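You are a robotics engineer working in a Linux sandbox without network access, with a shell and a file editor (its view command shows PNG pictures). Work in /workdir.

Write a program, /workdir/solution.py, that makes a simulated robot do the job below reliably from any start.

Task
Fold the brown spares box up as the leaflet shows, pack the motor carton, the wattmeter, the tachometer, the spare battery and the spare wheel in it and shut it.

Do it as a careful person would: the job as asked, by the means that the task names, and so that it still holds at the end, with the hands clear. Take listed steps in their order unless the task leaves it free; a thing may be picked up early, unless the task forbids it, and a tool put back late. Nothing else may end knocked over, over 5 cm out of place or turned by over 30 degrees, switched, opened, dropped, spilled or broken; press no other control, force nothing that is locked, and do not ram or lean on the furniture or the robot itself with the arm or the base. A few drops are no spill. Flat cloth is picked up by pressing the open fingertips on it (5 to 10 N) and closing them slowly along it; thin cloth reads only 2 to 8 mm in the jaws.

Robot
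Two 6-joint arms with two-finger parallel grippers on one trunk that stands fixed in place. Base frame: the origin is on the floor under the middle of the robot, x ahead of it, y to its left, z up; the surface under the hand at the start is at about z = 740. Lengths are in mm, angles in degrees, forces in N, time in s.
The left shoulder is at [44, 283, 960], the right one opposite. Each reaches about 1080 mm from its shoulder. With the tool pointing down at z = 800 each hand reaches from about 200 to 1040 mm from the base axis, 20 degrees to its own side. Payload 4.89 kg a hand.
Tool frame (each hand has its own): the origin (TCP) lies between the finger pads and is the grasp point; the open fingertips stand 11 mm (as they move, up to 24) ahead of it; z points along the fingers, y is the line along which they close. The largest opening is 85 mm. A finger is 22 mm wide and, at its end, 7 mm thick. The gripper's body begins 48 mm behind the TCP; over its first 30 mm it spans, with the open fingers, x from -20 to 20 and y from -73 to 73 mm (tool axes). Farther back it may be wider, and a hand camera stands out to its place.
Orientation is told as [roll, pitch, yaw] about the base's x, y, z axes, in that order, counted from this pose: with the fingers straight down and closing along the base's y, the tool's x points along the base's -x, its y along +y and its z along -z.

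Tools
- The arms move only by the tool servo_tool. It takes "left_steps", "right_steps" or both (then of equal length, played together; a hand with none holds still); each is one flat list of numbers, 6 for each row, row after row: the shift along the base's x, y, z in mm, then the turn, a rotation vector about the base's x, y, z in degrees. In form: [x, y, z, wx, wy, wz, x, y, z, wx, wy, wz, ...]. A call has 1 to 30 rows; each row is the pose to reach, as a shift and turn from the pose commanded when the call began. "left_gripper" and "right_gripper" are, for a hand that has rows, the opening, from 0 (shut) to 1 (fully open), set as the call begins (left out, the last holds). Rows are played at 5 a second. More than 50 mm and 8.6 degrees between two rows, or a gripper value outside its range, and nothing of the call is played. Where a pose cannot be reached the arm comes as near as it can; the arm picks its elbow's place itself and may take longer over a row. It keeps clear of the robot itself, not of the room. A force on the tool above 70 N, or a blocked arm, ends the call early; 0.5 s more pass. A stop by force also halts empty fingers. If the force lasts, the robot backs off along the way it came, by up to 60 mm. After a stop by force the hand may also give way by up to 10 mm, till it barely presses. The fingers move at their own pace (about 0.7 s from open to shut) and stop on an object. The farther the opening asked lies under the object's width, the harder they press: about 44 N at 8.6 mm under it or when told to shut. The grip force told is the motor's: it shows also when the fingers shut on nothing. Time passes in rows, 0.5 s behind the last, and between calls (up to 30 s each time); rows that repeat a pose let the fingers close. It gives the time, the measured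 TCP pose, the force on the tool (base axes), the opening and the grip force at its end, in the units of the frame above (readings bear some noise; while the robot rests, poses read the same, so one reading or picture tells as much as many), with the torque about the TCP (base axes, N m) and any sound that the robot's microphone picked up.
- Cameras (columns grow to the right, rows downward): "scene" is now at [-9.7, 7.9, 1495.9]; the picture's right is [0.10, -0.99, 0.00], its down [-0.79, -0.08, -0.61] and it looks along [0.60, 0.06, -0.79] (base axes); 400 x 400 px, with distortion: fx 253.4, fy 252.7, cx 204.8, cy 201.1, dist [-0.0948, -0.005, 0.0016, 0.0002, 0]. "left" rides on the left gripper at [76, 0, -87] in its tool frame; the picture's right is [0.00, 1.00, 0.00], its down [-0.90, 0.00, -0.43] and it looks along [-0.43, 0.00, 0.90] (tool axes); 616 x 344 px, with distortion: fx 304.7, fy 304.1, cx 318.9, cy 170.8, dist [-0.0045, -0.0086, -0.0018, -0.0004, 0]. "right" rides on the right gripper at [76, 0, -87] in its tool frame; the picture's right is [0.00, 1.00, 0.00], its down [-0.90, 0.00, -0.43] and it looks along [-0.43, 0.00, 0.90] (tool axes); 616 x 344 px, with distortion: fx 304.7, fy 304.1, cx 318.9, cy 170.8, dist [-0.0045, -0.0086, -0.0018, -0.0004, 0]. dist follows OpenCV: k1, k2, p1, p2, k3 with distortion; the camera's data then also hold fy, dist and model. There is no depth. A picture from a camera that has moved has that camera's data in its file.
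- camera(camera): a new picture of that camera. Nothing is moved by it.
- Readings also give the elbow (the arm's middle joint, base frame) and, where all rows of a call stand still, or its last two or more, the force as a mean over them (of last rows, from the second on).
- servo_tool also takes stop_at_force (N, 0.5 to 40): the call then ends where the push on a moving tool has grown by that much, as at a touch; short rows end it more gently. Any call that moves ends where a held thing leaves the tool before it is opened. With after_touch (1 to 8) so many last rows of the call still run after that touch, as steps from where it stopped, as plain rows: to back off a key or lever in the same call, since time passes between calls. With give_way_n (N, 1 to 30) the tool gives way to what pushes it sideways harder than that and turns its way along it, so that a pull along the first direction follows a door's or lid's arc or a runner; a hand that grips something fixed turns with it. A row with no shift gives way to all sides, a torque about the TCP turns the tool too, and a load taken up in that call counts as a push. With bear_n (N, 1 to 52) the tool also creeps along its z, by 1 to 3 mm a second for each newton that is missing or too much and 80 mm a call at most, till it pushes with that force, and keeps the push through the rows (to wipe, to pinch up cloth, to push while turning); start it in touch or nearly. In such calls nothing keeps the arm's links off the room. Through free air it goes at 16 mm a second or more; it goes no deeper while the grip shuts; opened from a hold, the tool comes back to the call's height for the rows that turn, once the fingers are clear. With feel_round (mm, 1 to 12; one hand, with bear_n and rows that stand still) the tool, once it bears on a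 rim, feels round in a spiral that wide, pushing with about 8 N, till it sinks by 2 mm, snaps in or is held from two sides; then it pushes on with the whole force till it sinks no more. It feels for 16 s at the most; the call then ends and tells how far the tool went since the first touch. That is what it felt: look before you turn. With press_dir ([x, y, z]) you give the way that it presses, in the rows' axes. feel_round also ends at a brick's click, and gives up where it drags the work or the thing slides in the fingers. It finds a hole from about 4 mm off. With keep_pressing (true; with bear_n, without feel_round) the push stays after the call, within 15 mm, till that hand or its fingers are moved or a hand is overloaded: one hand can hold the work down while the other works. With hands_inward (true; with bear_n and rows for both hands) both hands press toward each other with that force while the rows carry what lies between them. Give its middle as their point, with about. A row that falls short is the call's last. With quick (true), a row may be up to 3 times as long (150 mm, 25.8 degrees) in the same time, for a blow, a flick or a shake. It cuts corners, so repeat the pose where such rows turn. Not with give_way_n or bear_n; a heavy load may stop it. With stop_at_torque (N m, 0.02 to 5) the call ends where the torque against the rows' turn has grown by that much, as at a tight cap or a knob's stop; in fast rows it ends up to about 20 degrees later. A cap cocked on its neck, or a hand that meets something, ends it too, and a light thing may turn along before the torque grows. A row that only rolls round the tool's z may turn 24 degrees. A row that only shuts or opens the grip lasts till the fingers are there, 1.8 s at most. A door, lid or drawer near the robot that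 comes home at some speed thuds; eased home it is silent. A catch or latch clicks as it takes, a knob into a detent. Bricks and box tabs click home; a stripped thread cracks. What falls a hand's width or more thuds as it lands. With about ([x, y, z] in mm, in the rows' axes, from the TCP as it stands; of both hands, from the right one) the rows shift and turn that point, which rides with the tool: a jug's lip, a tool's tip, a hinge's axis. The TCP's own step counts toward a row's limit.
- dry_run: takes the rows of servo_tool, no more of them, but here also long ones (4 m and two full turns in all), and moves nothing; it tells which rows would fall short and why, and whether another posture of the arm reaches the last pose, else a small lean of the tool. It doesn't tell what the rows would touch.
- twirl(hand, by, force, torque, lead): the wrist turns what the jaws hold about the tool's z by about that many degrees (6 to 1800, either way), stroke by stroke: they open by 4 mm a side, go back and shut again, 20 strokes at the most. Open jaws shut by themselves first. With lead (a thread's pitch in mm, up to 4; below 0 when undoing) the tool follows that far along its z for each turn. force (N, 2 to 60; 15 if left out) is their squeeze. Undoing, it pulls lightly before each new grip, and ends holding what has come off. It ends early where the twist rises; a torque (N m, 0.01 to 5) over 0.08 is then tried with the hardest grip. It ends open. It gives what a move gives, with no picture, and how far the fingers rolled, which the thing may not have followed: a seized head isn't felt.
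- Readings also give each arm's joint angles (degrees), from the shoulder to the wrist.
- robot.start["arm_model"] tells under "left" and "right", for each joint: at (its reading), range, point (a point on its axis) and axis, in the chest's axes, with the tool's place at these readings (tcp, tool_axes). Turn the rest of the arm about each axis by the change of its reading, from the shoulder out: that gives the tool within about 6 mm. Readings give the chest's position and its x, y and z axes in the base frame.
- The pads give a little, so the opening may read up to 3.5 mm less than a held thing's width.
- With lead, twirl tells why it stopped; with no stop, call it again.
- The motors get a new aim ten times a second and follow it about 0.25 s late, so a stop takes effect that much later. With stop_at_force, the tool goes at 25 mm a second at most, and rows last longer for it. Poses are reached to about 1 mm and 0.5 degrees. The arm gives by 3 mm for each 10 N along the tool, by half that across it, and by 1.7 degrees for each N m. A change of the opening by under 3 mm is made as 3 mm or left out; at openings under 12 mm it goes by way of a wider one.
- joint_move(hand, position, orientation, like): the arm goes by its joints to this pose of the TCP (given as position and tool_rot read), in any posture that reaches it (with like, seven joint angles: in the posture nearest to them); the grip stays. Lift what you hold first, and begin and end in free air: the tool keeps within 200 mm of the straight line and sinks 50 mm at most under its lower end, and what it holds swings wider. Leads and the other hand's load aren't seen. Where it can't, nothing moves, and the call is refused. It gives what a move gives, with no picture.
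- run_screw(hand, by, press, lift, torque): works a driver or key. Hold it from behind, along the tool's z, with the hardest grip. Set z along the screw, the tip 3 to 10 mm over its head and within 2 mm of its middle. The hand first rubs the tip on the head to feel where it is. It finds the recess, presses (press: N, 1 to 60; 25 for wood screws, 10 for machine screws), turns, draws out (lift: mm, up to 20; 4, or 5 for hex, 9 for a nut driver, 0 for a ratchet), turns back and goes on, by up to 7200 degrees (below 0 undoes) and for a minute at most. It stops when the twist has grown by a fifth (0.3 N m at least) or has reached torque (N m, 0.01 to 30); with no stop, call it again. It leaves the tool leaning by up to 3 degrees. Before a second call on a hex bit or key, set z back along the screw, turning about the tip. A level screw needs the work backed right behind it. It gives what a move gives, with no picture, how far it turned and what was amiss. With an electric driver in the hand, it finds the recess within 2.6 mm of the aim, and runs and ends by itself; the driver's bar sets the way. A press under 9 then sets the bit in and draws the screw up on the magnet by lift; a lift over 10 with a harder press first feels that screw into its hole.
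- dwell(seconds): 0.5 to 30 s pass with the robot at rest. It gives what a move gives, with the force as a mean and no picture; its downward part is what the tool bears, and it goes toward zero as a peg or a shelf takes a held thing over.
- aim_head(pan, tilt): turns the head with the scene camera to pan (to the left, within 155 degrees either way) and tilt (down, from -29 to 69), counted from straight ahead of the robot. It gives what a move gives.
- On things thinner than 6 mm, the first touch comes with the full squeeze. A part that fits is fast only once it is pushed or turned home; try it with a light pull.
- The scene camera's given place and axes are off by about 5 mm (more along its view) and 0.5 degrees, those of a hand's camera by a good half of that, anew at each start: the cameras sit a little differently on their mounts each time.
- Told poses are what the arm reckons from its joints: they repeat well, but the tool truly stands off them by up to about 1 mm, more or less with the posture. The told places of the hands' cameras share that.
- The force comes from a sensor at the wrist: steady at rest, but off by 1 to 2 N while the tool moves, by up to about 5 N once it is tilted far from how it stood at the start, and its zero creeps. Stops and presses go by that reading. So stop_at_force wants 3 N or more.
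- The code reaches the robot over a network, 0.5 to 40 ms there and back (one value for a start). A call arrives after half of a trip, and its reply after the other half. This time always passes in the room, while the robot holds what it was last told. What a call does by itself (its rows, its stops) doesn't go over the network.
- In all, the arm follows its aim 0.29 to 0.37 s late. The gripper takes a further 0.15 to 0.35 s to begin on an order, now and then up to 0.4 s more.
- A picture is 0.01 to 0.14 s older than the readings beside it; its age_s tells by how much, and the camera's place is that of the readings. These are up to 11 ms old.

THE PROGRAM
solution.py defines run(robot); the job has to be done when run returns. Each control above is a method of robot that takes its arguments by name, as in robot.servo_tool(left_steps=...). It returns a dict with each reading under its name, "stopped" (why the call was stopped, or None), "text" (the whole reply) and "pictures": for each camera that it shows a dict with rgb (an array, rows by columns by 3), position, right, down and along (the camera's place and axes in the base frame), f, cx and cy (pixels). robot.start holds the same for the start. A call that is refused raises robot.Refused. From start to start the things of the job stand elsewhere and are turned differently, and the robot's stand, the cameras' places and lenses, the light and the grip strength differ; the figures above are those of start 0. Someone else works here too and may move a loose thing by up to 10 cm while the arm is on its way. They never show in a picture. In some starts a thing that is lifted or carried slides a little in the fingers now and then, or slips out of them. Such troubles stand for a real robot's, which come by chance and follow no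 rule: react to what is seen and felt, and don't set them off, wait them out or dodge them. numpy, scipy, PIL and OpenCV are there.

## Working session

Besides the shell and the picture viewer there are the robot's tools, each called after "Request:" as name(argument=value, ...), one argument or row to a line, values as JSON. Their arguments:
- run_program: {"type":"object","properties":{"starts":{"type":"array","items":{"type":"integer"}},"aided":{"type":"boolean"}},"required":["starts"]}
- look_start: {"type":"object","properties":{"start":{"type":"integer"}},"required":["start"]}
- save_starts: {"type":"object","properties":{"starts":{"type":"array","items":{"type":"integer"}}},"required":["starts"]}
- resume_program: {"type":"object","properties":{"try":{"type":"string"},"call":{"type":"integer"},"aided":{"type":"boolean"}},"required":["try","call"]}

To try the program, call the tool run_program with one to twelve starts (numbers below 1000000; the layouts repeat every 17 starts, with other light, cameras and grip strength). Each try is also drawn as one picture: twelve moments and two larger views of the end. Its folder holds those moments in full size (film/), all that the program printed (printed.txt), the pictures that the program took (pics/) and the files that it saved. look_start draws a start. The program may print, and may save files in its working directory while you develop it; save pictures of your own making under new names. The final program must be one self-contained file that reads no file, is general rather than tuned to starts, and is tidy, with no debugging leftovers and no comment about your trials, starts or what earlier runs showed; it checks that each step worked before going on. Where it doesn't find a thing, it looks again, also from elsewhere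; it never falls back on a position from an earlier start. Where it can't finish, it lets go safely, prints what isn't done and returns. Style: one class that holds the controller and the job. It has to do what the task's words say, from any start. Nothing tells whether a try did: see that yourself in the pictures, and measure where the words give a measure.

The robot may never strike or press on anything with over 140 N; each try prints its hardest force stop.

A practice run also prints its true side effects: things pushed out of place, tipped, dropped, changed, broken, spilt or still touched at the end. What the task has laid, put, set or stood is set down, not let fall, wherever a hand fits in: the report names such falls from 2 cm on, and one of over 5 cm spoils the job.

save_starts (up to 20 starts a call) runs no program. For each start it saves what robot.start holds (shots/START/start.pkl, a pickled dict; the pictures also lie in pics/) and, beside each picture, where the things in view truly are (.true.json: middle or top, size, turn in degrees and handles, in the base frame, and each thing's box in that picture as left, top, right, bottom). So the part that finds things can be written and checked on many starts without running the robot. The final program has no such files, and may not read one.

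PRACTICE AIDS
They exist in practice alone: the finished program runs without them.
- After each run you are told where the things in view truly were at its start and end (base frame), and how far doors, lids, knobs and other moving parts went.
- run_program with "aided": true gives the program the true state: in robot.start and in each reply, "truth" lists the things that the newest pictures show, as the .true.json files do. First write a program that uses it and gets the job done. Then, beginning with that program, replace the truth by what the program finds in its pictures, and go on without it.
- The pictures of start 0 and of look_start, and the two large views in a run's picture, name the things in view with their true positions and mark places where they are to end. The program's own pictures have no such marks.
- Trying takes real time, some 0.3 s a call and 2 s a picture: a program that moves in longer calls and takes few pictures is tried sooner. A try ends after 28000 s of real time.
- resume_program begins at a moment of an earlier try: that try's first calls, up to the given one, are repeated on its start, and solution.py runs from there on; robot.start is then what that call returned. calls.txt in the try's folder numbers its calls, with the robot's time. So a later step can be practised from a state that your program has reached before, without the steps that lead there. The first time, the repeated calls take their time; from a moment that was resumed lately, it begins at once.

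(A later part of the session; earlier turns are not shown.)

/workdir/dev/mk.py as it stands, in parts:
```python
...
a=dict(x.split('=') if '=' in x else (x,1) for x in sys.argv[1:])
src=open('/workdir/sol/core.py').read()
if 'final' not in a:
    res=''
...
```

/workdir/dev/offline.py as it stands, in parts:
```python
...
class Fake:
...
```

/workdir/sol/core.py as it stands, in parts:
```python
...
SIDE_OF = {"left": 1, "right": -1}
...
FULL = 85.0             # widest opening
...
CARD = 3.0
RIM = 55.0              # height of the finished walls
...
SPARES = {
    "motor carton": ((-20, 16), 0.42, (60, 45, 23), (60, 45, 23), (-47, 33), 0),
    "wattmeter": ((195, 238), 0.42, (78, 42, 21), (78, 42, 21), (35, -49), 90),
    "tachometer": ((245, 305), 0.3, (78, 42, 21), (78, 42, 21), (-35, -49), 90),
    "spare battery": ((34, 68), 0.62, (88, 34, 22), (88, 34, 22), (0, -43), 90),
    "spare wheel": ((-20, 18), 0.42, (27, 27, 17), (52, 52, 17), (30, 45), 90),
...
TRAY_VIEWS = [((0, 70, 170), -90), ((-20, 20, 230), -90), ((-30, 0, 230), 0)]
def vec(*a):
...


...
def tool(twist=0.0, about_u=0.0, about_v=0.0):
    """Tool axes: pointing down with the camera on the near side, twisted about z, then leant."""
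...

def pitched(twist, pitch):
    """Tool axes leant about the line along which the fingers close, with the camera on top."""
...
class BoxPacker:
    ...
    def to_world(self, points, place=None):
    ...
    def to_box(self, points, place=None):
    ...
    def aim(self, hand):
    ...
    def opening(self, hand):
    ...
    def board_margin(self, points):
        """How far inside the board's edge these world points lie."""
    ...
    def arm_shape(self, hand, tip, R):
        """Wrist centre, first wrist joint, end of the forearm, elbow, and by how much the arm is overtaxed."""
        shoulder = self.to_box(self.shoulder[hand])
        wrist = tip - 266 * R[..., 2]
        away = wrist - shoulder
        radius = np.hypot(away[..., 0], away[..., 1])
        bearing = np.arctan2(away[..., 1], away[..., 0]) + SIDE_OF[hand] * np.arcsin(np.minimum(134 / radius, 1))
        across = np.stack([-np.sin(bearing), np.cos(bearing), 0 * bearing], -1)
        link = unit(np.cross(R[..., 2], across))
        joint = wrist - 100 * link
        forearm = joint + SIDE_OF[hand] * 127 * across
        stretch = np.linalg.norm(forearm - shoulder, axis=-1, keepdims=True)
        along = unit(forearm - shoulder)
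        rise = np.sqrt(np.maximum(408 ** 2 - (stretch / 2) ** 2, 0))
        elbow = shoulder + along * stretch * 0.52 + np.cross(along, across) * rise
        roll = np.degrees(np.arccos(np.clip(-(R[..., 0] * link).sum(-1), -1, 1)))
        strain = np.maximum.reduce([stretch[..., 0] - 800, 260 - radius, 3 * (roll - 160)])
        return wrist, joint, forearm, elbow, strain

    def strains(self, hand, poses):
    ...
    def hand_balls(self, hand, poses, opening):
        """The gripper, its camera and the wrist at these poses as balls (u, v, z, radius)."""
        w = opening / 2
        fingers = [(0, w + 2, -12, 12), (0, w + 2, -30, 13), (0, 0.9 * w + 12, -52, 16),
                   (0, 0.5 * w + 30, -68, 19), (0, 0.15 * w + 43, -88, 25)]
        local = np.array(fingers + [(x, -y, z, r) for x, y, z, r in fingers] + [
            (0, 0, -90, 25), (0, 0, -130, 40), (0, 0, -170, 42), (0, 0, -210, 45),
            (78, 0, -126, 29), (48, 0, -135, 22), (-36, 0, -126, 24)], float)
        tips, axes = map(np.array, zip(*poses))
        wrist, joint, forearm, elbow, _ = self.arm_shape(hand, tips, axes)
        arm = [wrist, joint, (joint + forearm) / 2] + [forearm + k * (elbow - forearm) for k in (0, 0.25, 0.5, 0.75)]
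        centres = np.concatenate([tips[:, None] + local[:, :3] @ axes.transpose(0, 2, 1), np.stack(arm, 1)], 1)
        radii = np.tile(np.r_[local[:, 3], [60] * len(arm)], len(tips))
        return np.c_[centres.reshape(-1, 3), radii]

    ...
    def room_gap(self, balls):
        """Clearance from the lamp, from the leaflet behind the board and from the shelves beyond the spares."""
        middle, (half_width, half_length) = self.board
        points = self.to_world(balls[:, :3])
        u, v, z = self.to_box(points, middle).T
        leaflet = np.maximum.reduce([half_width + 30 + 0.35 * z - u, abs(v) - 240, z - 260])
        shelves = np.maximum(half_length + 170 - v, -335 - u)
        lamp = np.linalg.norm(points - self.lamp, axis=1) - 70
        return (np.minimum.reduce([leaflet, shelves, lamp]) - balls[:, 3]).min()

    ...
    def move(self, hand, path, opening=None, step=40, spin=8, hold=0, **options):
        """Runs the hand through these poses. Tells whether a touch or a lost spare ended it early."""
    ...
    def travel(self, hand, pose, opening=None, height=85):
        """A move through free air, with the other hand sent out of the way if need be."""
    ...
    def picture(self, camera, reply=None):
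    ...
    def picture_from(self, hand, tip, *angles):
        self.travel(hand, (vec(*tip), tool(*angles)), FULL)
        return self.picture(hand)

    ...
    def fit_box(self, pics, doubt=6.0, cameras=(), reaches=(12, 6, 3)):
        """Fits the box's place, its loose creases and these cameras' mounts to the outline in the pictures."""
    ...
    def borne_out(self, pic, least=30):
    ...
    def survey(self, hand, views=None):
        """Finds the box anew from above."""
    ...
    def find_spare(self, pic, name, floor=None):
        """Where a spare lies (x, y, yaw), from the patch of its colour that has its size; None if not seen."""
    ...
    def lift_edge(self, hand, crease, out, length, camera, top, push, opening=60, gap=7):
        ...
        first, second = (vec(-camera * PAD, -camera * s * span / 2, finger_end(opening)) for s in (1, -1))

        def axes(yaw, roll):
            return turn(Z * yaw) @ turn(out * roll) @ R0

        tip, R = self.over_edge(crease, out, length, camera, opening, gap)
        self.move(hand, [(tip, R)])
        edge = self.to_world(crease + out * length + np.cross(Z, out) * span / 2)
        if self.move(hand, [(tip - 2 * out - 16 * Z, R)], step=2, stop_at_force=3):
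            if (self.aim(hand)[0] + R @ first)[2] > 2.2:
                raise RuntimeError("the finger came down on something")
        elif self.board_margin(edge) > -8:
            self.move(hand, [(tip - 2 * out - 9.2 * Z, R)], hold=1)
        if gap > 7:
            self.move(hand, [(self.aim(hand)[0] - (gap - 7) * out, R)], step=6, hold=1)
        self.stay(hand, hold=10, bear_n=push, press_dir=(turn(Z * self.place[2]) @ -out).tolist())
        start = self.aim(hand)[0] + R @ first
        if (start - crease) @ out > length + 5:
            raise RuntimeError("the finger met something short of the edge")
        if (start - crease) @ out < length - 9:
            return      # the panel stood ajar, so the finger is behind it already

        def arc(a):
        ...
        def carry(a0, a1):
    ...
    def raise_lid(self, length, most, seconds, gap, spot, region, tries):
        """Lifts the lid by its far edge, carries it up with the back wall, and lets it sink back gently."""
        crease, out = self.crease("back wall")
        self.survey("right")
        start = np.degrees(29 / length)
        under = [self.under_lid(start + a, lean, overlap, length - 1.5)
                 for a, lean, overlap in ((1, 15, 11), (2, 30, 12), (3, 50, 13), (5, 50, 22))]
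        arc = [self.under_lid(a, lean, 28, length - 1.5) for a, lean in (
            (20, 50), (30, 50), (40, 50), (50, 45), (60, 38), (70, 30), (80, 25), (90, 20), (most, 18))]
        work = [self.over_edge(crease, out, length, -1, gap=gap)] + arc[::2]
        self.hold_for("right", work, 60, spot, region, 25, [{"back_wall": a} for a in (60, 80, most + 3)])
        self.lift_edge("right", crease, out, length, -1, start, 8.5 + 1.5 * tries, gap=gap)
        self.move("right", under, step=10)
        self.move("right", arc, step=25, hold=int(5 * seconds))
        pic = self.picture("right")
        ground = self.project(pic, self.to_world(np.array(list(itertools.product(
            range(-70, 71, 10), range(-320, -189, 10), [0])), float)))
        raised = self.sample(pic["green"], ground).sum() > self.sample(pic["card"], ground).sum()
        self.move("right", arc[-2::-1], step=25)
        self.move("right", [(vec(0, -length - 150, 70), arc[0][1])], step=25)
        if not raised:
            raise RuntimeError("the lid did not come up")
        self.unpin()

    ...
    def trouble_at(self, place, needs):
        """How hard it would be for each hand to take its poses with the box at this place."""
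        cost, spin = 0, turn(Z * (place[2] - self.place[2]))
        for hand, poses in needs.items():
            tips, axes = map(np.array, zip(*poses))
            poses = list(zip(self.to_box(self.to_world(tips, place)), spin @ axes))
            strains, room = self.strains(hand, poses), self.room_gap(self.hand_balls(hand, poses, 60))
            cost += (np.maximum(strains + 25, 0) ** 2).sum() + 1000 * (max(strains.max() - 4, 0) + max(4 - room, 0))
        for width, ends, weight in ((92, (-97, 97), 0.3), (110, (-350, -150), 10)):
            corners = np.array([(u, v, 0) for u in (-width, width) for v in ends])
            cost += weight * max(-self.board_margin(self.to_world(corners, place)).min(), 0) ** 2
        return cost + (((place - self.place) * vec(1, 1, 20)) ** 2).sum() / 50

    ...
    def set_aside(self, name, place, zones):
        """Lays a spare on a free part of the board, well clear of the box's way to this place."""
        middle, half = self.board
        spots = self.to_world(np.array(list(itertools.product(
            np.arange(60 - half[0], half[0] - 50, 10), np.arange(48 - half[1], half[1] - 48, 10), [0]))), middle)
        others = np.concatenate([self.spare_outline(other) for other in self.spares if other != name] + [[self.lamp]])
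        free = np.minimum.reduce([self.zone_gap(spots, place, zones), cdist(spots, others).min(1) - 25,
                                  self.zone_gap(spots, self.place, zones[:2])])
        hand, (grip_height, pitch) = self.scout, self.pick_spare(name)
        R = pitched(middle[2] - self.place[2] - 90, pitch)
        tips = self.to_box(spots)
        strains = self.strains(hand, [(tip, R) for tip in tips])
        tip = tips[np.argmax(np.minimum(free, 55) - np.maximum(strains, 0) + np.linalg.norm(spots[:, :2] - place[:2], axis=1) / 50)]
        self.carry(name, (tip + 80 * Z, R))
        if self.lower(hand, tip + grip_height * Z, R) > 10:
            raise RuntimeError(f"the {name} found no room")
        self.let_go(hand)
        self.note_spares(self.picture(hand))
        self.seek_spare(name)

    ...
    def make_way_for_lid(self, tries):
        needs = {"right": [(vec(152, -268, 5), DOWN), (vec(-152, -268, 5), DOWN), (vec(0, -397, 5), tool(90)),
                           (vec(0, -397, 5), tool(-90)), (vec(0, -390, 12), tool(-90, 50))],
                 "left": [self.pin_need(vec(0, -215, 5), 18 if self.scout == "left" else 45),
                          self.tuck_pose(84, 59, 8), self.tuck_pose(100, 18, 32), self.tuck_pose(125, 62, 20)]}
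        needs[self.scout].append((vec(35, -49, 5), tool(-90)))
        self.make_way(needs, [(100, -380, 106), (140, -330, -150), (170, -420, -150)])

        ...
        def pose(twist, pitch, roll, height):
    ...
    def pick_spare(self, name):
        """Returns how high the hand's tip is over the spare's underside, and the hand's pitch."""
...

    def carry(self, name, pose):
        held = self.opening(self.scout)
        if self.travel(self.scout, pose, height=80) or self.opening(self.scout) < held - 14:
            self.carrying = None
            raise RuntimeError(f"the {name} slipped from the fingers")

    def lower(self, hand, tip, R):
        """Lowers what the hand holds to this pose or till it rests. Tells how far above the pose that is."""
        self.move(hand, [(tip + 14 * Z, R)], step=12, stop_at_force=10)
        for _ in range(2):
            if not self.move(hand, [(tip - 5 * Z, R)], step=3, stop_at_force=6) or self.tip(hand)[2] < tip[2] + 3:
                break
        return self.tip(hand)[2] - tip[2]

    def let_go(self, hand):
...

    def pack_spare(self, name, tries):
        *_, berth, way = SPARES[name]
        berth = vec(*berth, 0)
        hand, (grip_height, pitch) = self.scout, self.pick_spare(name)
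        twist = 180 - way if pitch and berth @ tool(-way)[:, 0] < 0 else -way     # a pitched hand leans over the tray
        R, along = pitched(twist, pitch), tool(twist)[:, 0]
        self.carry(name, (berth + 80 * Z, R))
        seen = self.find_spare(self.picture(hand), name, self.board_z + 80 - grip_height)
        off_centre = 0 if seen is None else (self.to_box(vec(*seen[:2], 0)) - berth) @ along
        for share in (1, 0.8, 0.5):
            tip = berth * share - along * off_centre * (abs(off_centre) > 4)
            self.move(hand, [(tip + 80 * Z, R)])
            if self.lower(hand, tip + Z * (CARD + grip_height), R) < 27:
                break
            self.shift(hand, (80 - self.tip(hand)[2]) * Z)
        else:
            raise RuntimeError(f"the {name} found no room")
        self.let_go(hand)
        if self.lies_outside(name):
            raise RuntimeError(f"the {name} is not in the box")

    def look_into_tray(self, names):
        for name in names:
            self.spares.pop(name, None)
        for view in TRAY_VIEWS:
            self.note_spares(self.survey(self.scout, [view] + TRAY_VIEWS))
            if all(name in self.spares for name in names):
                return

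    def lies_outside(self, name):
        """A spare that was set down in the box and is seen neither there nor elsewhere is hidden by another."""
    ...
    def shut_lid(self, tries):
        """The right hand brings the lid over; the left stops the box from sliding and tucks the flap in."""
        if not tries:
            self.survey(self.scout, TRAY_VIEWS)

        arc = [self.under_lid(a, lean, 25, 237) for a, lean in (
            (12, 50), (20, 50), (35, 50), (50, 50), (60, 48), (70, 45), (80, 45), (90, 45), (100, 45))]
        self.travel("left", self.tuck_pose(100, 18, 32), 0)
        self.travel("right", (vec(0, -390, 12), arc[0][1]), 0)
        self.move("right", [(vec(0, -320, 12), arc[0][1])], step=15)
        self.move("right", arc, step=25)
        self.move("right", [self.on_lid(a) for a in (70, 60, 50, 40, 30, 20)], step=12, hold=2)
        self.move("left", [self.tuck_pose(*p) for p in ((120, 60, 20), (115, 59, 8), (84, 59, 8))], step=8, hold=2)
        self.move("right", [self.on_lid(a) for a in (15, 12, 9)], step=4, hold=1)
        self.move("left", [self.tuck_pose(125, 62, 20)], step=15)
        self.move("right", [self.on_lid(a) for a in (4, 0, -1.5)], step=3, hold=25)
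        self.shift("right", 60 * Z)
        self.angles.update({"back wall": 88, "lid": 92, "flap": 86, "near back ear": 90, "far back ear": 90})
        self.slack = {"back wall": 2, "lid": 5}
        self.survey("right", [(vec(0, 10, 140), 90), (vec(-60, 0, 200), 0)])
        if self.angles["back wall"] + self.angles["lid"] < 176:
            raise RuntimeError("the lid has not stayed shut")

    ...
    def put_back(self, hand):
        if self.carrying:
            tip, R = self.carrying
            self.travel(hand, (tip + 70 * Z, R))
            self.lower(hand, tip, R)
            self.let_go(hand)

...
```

View /workdir/pics/m.png

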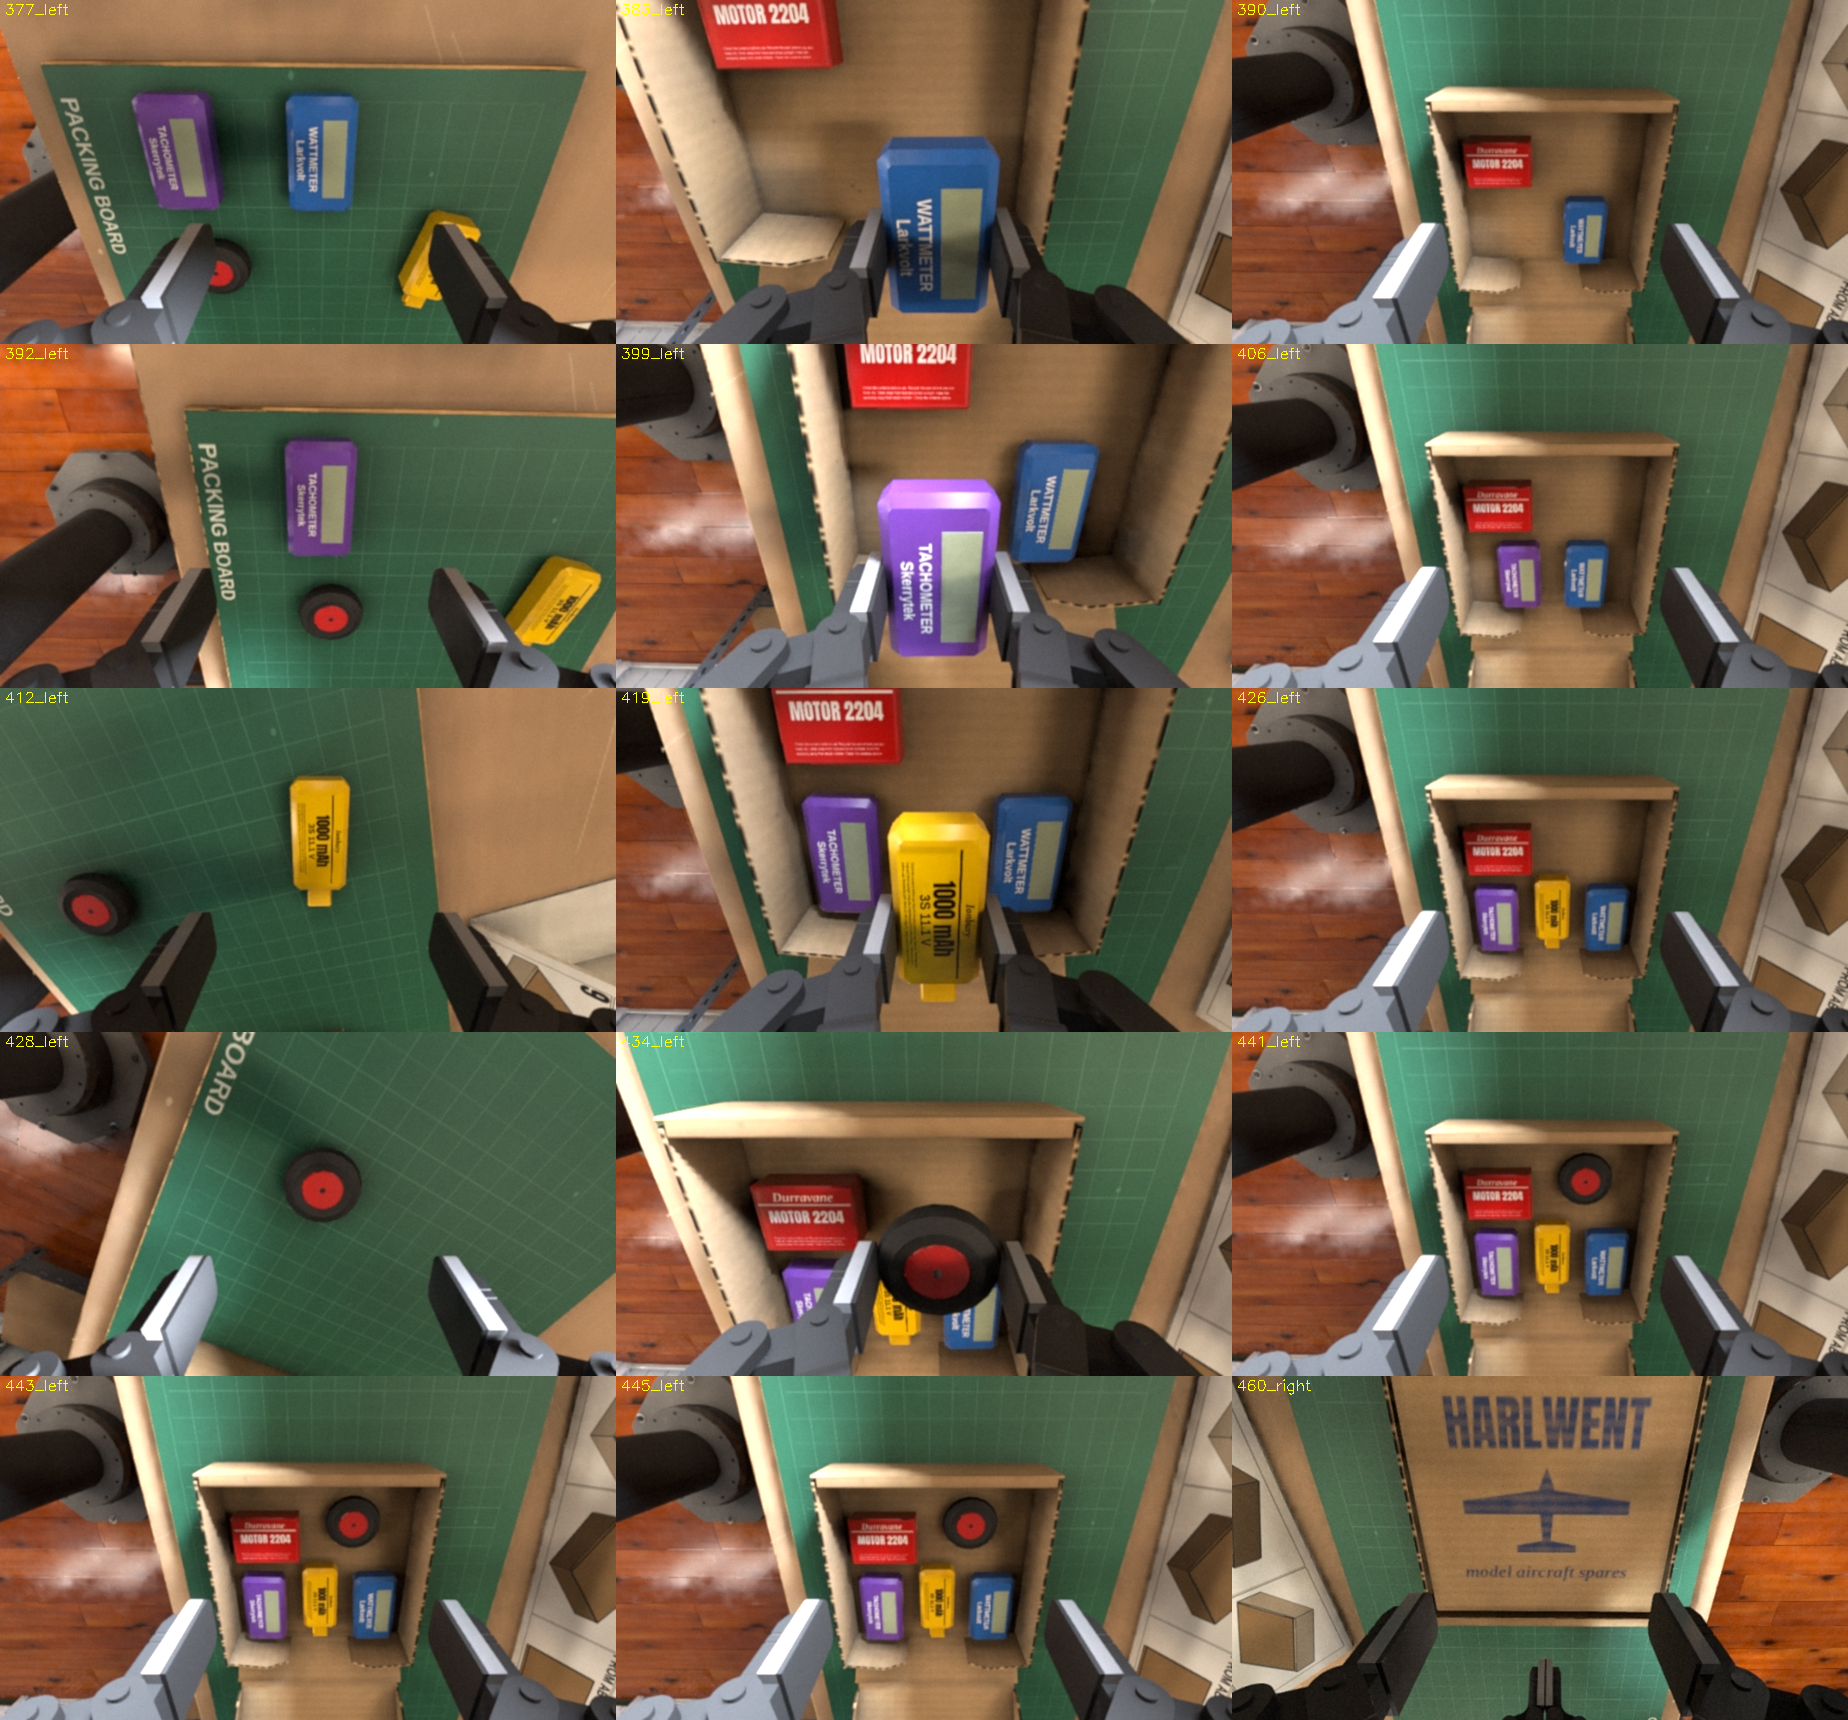

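```bash
cd /workdir; cp sol/core.py sol/core_047.py; cat > dev/ed.py <<'E'
p='/workdir/sol/core.py'; s=open(p).read()
def rep(a,b):
    global s
    assert s.count(a)==1,(s.count(a),a)
    s=s.replace(a,b)
def block(start,end,new):
    global s
    a=s.index(start); b=s.index(end,a+1); s=s[:a]+new+s[b:]
def save(): open(p,'w').write(s)
E
python3 - <<'E'
exec(open('/workdir/dev/ed.py').read())
rep('''        """Wrist centre, first wrist joint, end of the forearm, elbow, and by how much the arm is overtaxed."""''',
'''        """Points along the arm from the wrist to the shoulder, and by how much the arm is overtaxed."""''')
rep('''        return wrist, joint, forearm, elbow, strain
''','''        inward = -SIDE_OF[hand] * 137 * across
        return ([wrist, joint, (joint + forearm) / 2] + [forearm + k * (elbow - forearm) for k in (0, 0.25, 0.5, 0.75, 1)]
                + [inward + elbow + k * (shoulder - elbow) for k in (0, 0.25, 0.5)]), strain
''')
rep('''        wrist, joint, forearm, elbow, _ = self.arm_shape(hand, tips, axes)
        arm = [wrist, joint, (joint + forearm) / 2] + [forearm + k * (elbow - forearm) for k in (0, 0.25, 0.5, 0.75)]
''','''        arm = self.arm_shape(hand, tips, axes)[0]
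''')
rep('[60] * len(arm)]','[60] * 8, [80] * 3]')
rep('"""The gripper, its camera and the wrist at these poses as balls (u, v, z, radius)."""','"""The gripper, its camera and the arm at these poses as balls (u, v, z, radius)."""')
rep('''"""Clearance from the lamp, from the leaflet behind the board and from the shelves beyond the spares."""''',
'''"""Clearance from the lamp, from the leaflet behind the board and from the shelves at both ends of the bench."""''')
rep('''        shelves = np.maximum(half_length + 170 - v, -335 - u)
        lamp = np.linalg.norm(points - self.lamp, axis=1) - 70
        return (np.minimum.reduce([leaflet, shelves, lamp]) - balls[:, 3]).min()''',
'''        left_shelves = np.maximum(half_length + 170 - v, -335 - u)
        right_shelf = np.hypot(np.maximum(half_length + 200 + v, 0), np.maximum(z - 190, 0))
        right_wares = half_length + 265 + v
        lamp = np.linalg.norm(points - self.lamp, axis=1) - 70
        return (np.minimum.reduce([leaflet, left_shelves, right_shelf, right_wares, lamp]) - balls[:, 3]).min()''')
rep('''[(vec(0, -length - 150, 70), arc[0][1])], step=25)''','''[(vec(0, -length - 115, 75), tool(-90, 22))], step=25)''')
rep('''self.travel("right", (vec(0, -390, 12), arc[0][1]), 0)''','''self.travel("right", (vec(0, -362, 12), arc[0][1]), 0)''')
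rep('''(vec(0, -390, 12), tool(-90, 50))],''','''(vec(0, -370, 12), tool(-90, 50))],''')
rep('''        if self.move(hand, [(tip - 2 * out - 16 * Z, R)], step=2, stop_at_force=3):
            if (self.aim(hand)[0] + R @ first)[2] > 2.2:
                raise RuntimeError("the finger came down on something")
        elif self.board_margin(edge) > -8:
            self.move(hand, [(tip - 2 * out - 9.2 * Z, R)], hold=1)
''','''        self.move(hand, [(tip - 2 * out - 16 * Z, R)], step=2, stop_at_force=3)
        height = (self.aim(hand)[0] + R @ first)[2]
        if height > 2.2:
            raise RuntimeError("the finger came down on something")
        if height < -2 and self.board_margin(edge) > -12:       # it went down beside the board, so it steps onto its rim
            self.move(hand, [(tip - inward * out - down * Z, R) for inward, down in ((2, 7.5), (6, 7.5), (6, 9))], hold=1)
''')
rep('''        return cost + (((place''','''        wing = self.board_margin(self.to_world(vec(-133, -268, 0), place))
        cost += 500 * (-15 < wing < 5)                  # an edge flush with the board's is hard to catch
        return cost + (((place''')
rep('''        self.travel(hand, (vec(*tip), tool(*angles)), FULL)''','''        self.travel(hand, (vec(*tip), tool(*angles)), None if self.carrying and hand == self.scout else FULL)''')
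block('    def carry(self','    def lower(','''    def carry(self, name, pose):
        if self.travel(self.scout, pose, height=pose[0][2]) or self.opening(self.scout) < 12:
            self.carrying = None
            raise RuntimeError(f"the {name} slipped from the fingers")

''')
rep('''        self.carry(name, (tip + 80 * Z, R))
''','''        self.carry(name, (tip + (grip_height + 76) * Z, R))
''')
block('    def pack_spare(','    def look_into_tray(','''    def pack_spare(self, name, tries):
        *_, (_, width, height), berth, way = SPARES[name]
        berth = vec(*berth, 0)
        hand, (grip_height, pitch) = self.scout, self.pick_spare(name)
        twist = 180 - way if pitch and berth @ tool(-way)[:, 0] < 0 else -way     # a pitched hand leans over the tray
        R, along = pitched(twist, pitch), tool(twist)[:, 0]
        clearance = 76 if grip_height < 8 else 86
        above = Z * (grip_height + clearance)
        self.carry(name, (berth + above, R))
        pic = self.picture(hand)
        seen = self.find_spare(pic, name, self.board_z + clearance)
        off_centre = 0 if seen is None else (self.to_box(vec(*seen[:2], 0)) - berth) @ along
        self.fit_box([pic], 1, reaches=(5, 3))
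        if not self.borne_out(pic, 15):
            self.survey(hand, TRAY_VIEWS)
        headroom = RIM - 2 * CARD - (width + height - self.opening(hand))
        for share in (1, 0.8, 0.5):
            tip = berth * share - along * off_centre * (abs(off_centre) > 4)
            self.carry(name, (tip + above, R))
            if self.lower(hand, tip + Z * (CARD + grip_height), R) < min(headroom, 27):
                break
        else:
            raise RuntimeError(f"the {name} found no room")
        self.let_go(hand)
        if self.lies_outside(name):
            raise RuntimeError(f"the {name} is not in the box")

''')
rep('''            self.travel(hand, (tip + 70 * Z, R))
            self.lower(hand, tip, R)''','''            self.travel(hand, (tip + 90 * Z, R), height=110)
            self.lower(hand, tip, R)''')
save()
E
sed -i 's/i%24/i%28/' dev/dry.py; cd dev; cat > dryall.sh <<'E'
cd /workdir/dev; for l in "0 1 2 3 4 5 6 7 8" "9 10 11 12 13 14 15 16"; do OMP_NUM_THREADS=1 python3 dry.py $l 2>&1 | grep -v '^     \|The box is' | sed -E 's/look for the lamp:l ROOM[^|]*\| //; s/\| (cart|watt|tach|whee|batt)\[[^|]*//g; s/time [0-9]* cpu [0-9]* //' | cut -c1-1200 > /tmp/dry_${l:0:1}.txt & done; wait; cat /tmp/dry_0.txt /tmp/dry_9.txt
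E
bash dryall.sh
```

```text
0 | | stay | way1 | pack the spare battery:l ROOM -7 ball 17 [237. 245. 260.] 
1 | | stay | way1 
2 | | to[-55. -59.]+0 | way-1 | to[-55.  46.]+0 
3 | | stay | way-1 | to[-19.  61.]+0 
4 | | to[-31.  16.]+0 | way1 | to[-55.  31.]+0 
5 | | to[-7. 16.]+0 | way1 | to[-7. 76.]+0 
6 | | to[-55.  16.]+0 | way1 | to[-55.  76.]+0 
7 | | to[-31. -29.]+0 | way-1 | to[-55.  61.]+0 
8 | | stay | way1 
9 | | to[-55. -29.]+0 | way-1 | to[-55.  16.]+0 
10 | | to[ 5. 31.]+0 | way1 | stay 
11 | | to[-55. -59.]+0 | way-1 | to[-55.  61.]+0 
12 | | to[-19.   1.]+0 | way-1 | to[-19.  31.]+0 
13 | | to[-55. -59.]+0 | way-1 | to[-55.  61.]+0 
14 | | stay | way1 
15 | | to[-19. -14.]+0 | way-1 | to[-31.  31.]+0 
16 | | to[-115.  181.]+27 | aside[ 111. -401.] | aside[   1. -401.] | aside[ -99. -401.] | way-1 | to[-115.  211.]+27 
```

```bash
cd /workdir; python3 dev/mk.py
```

```text
(no output)
```

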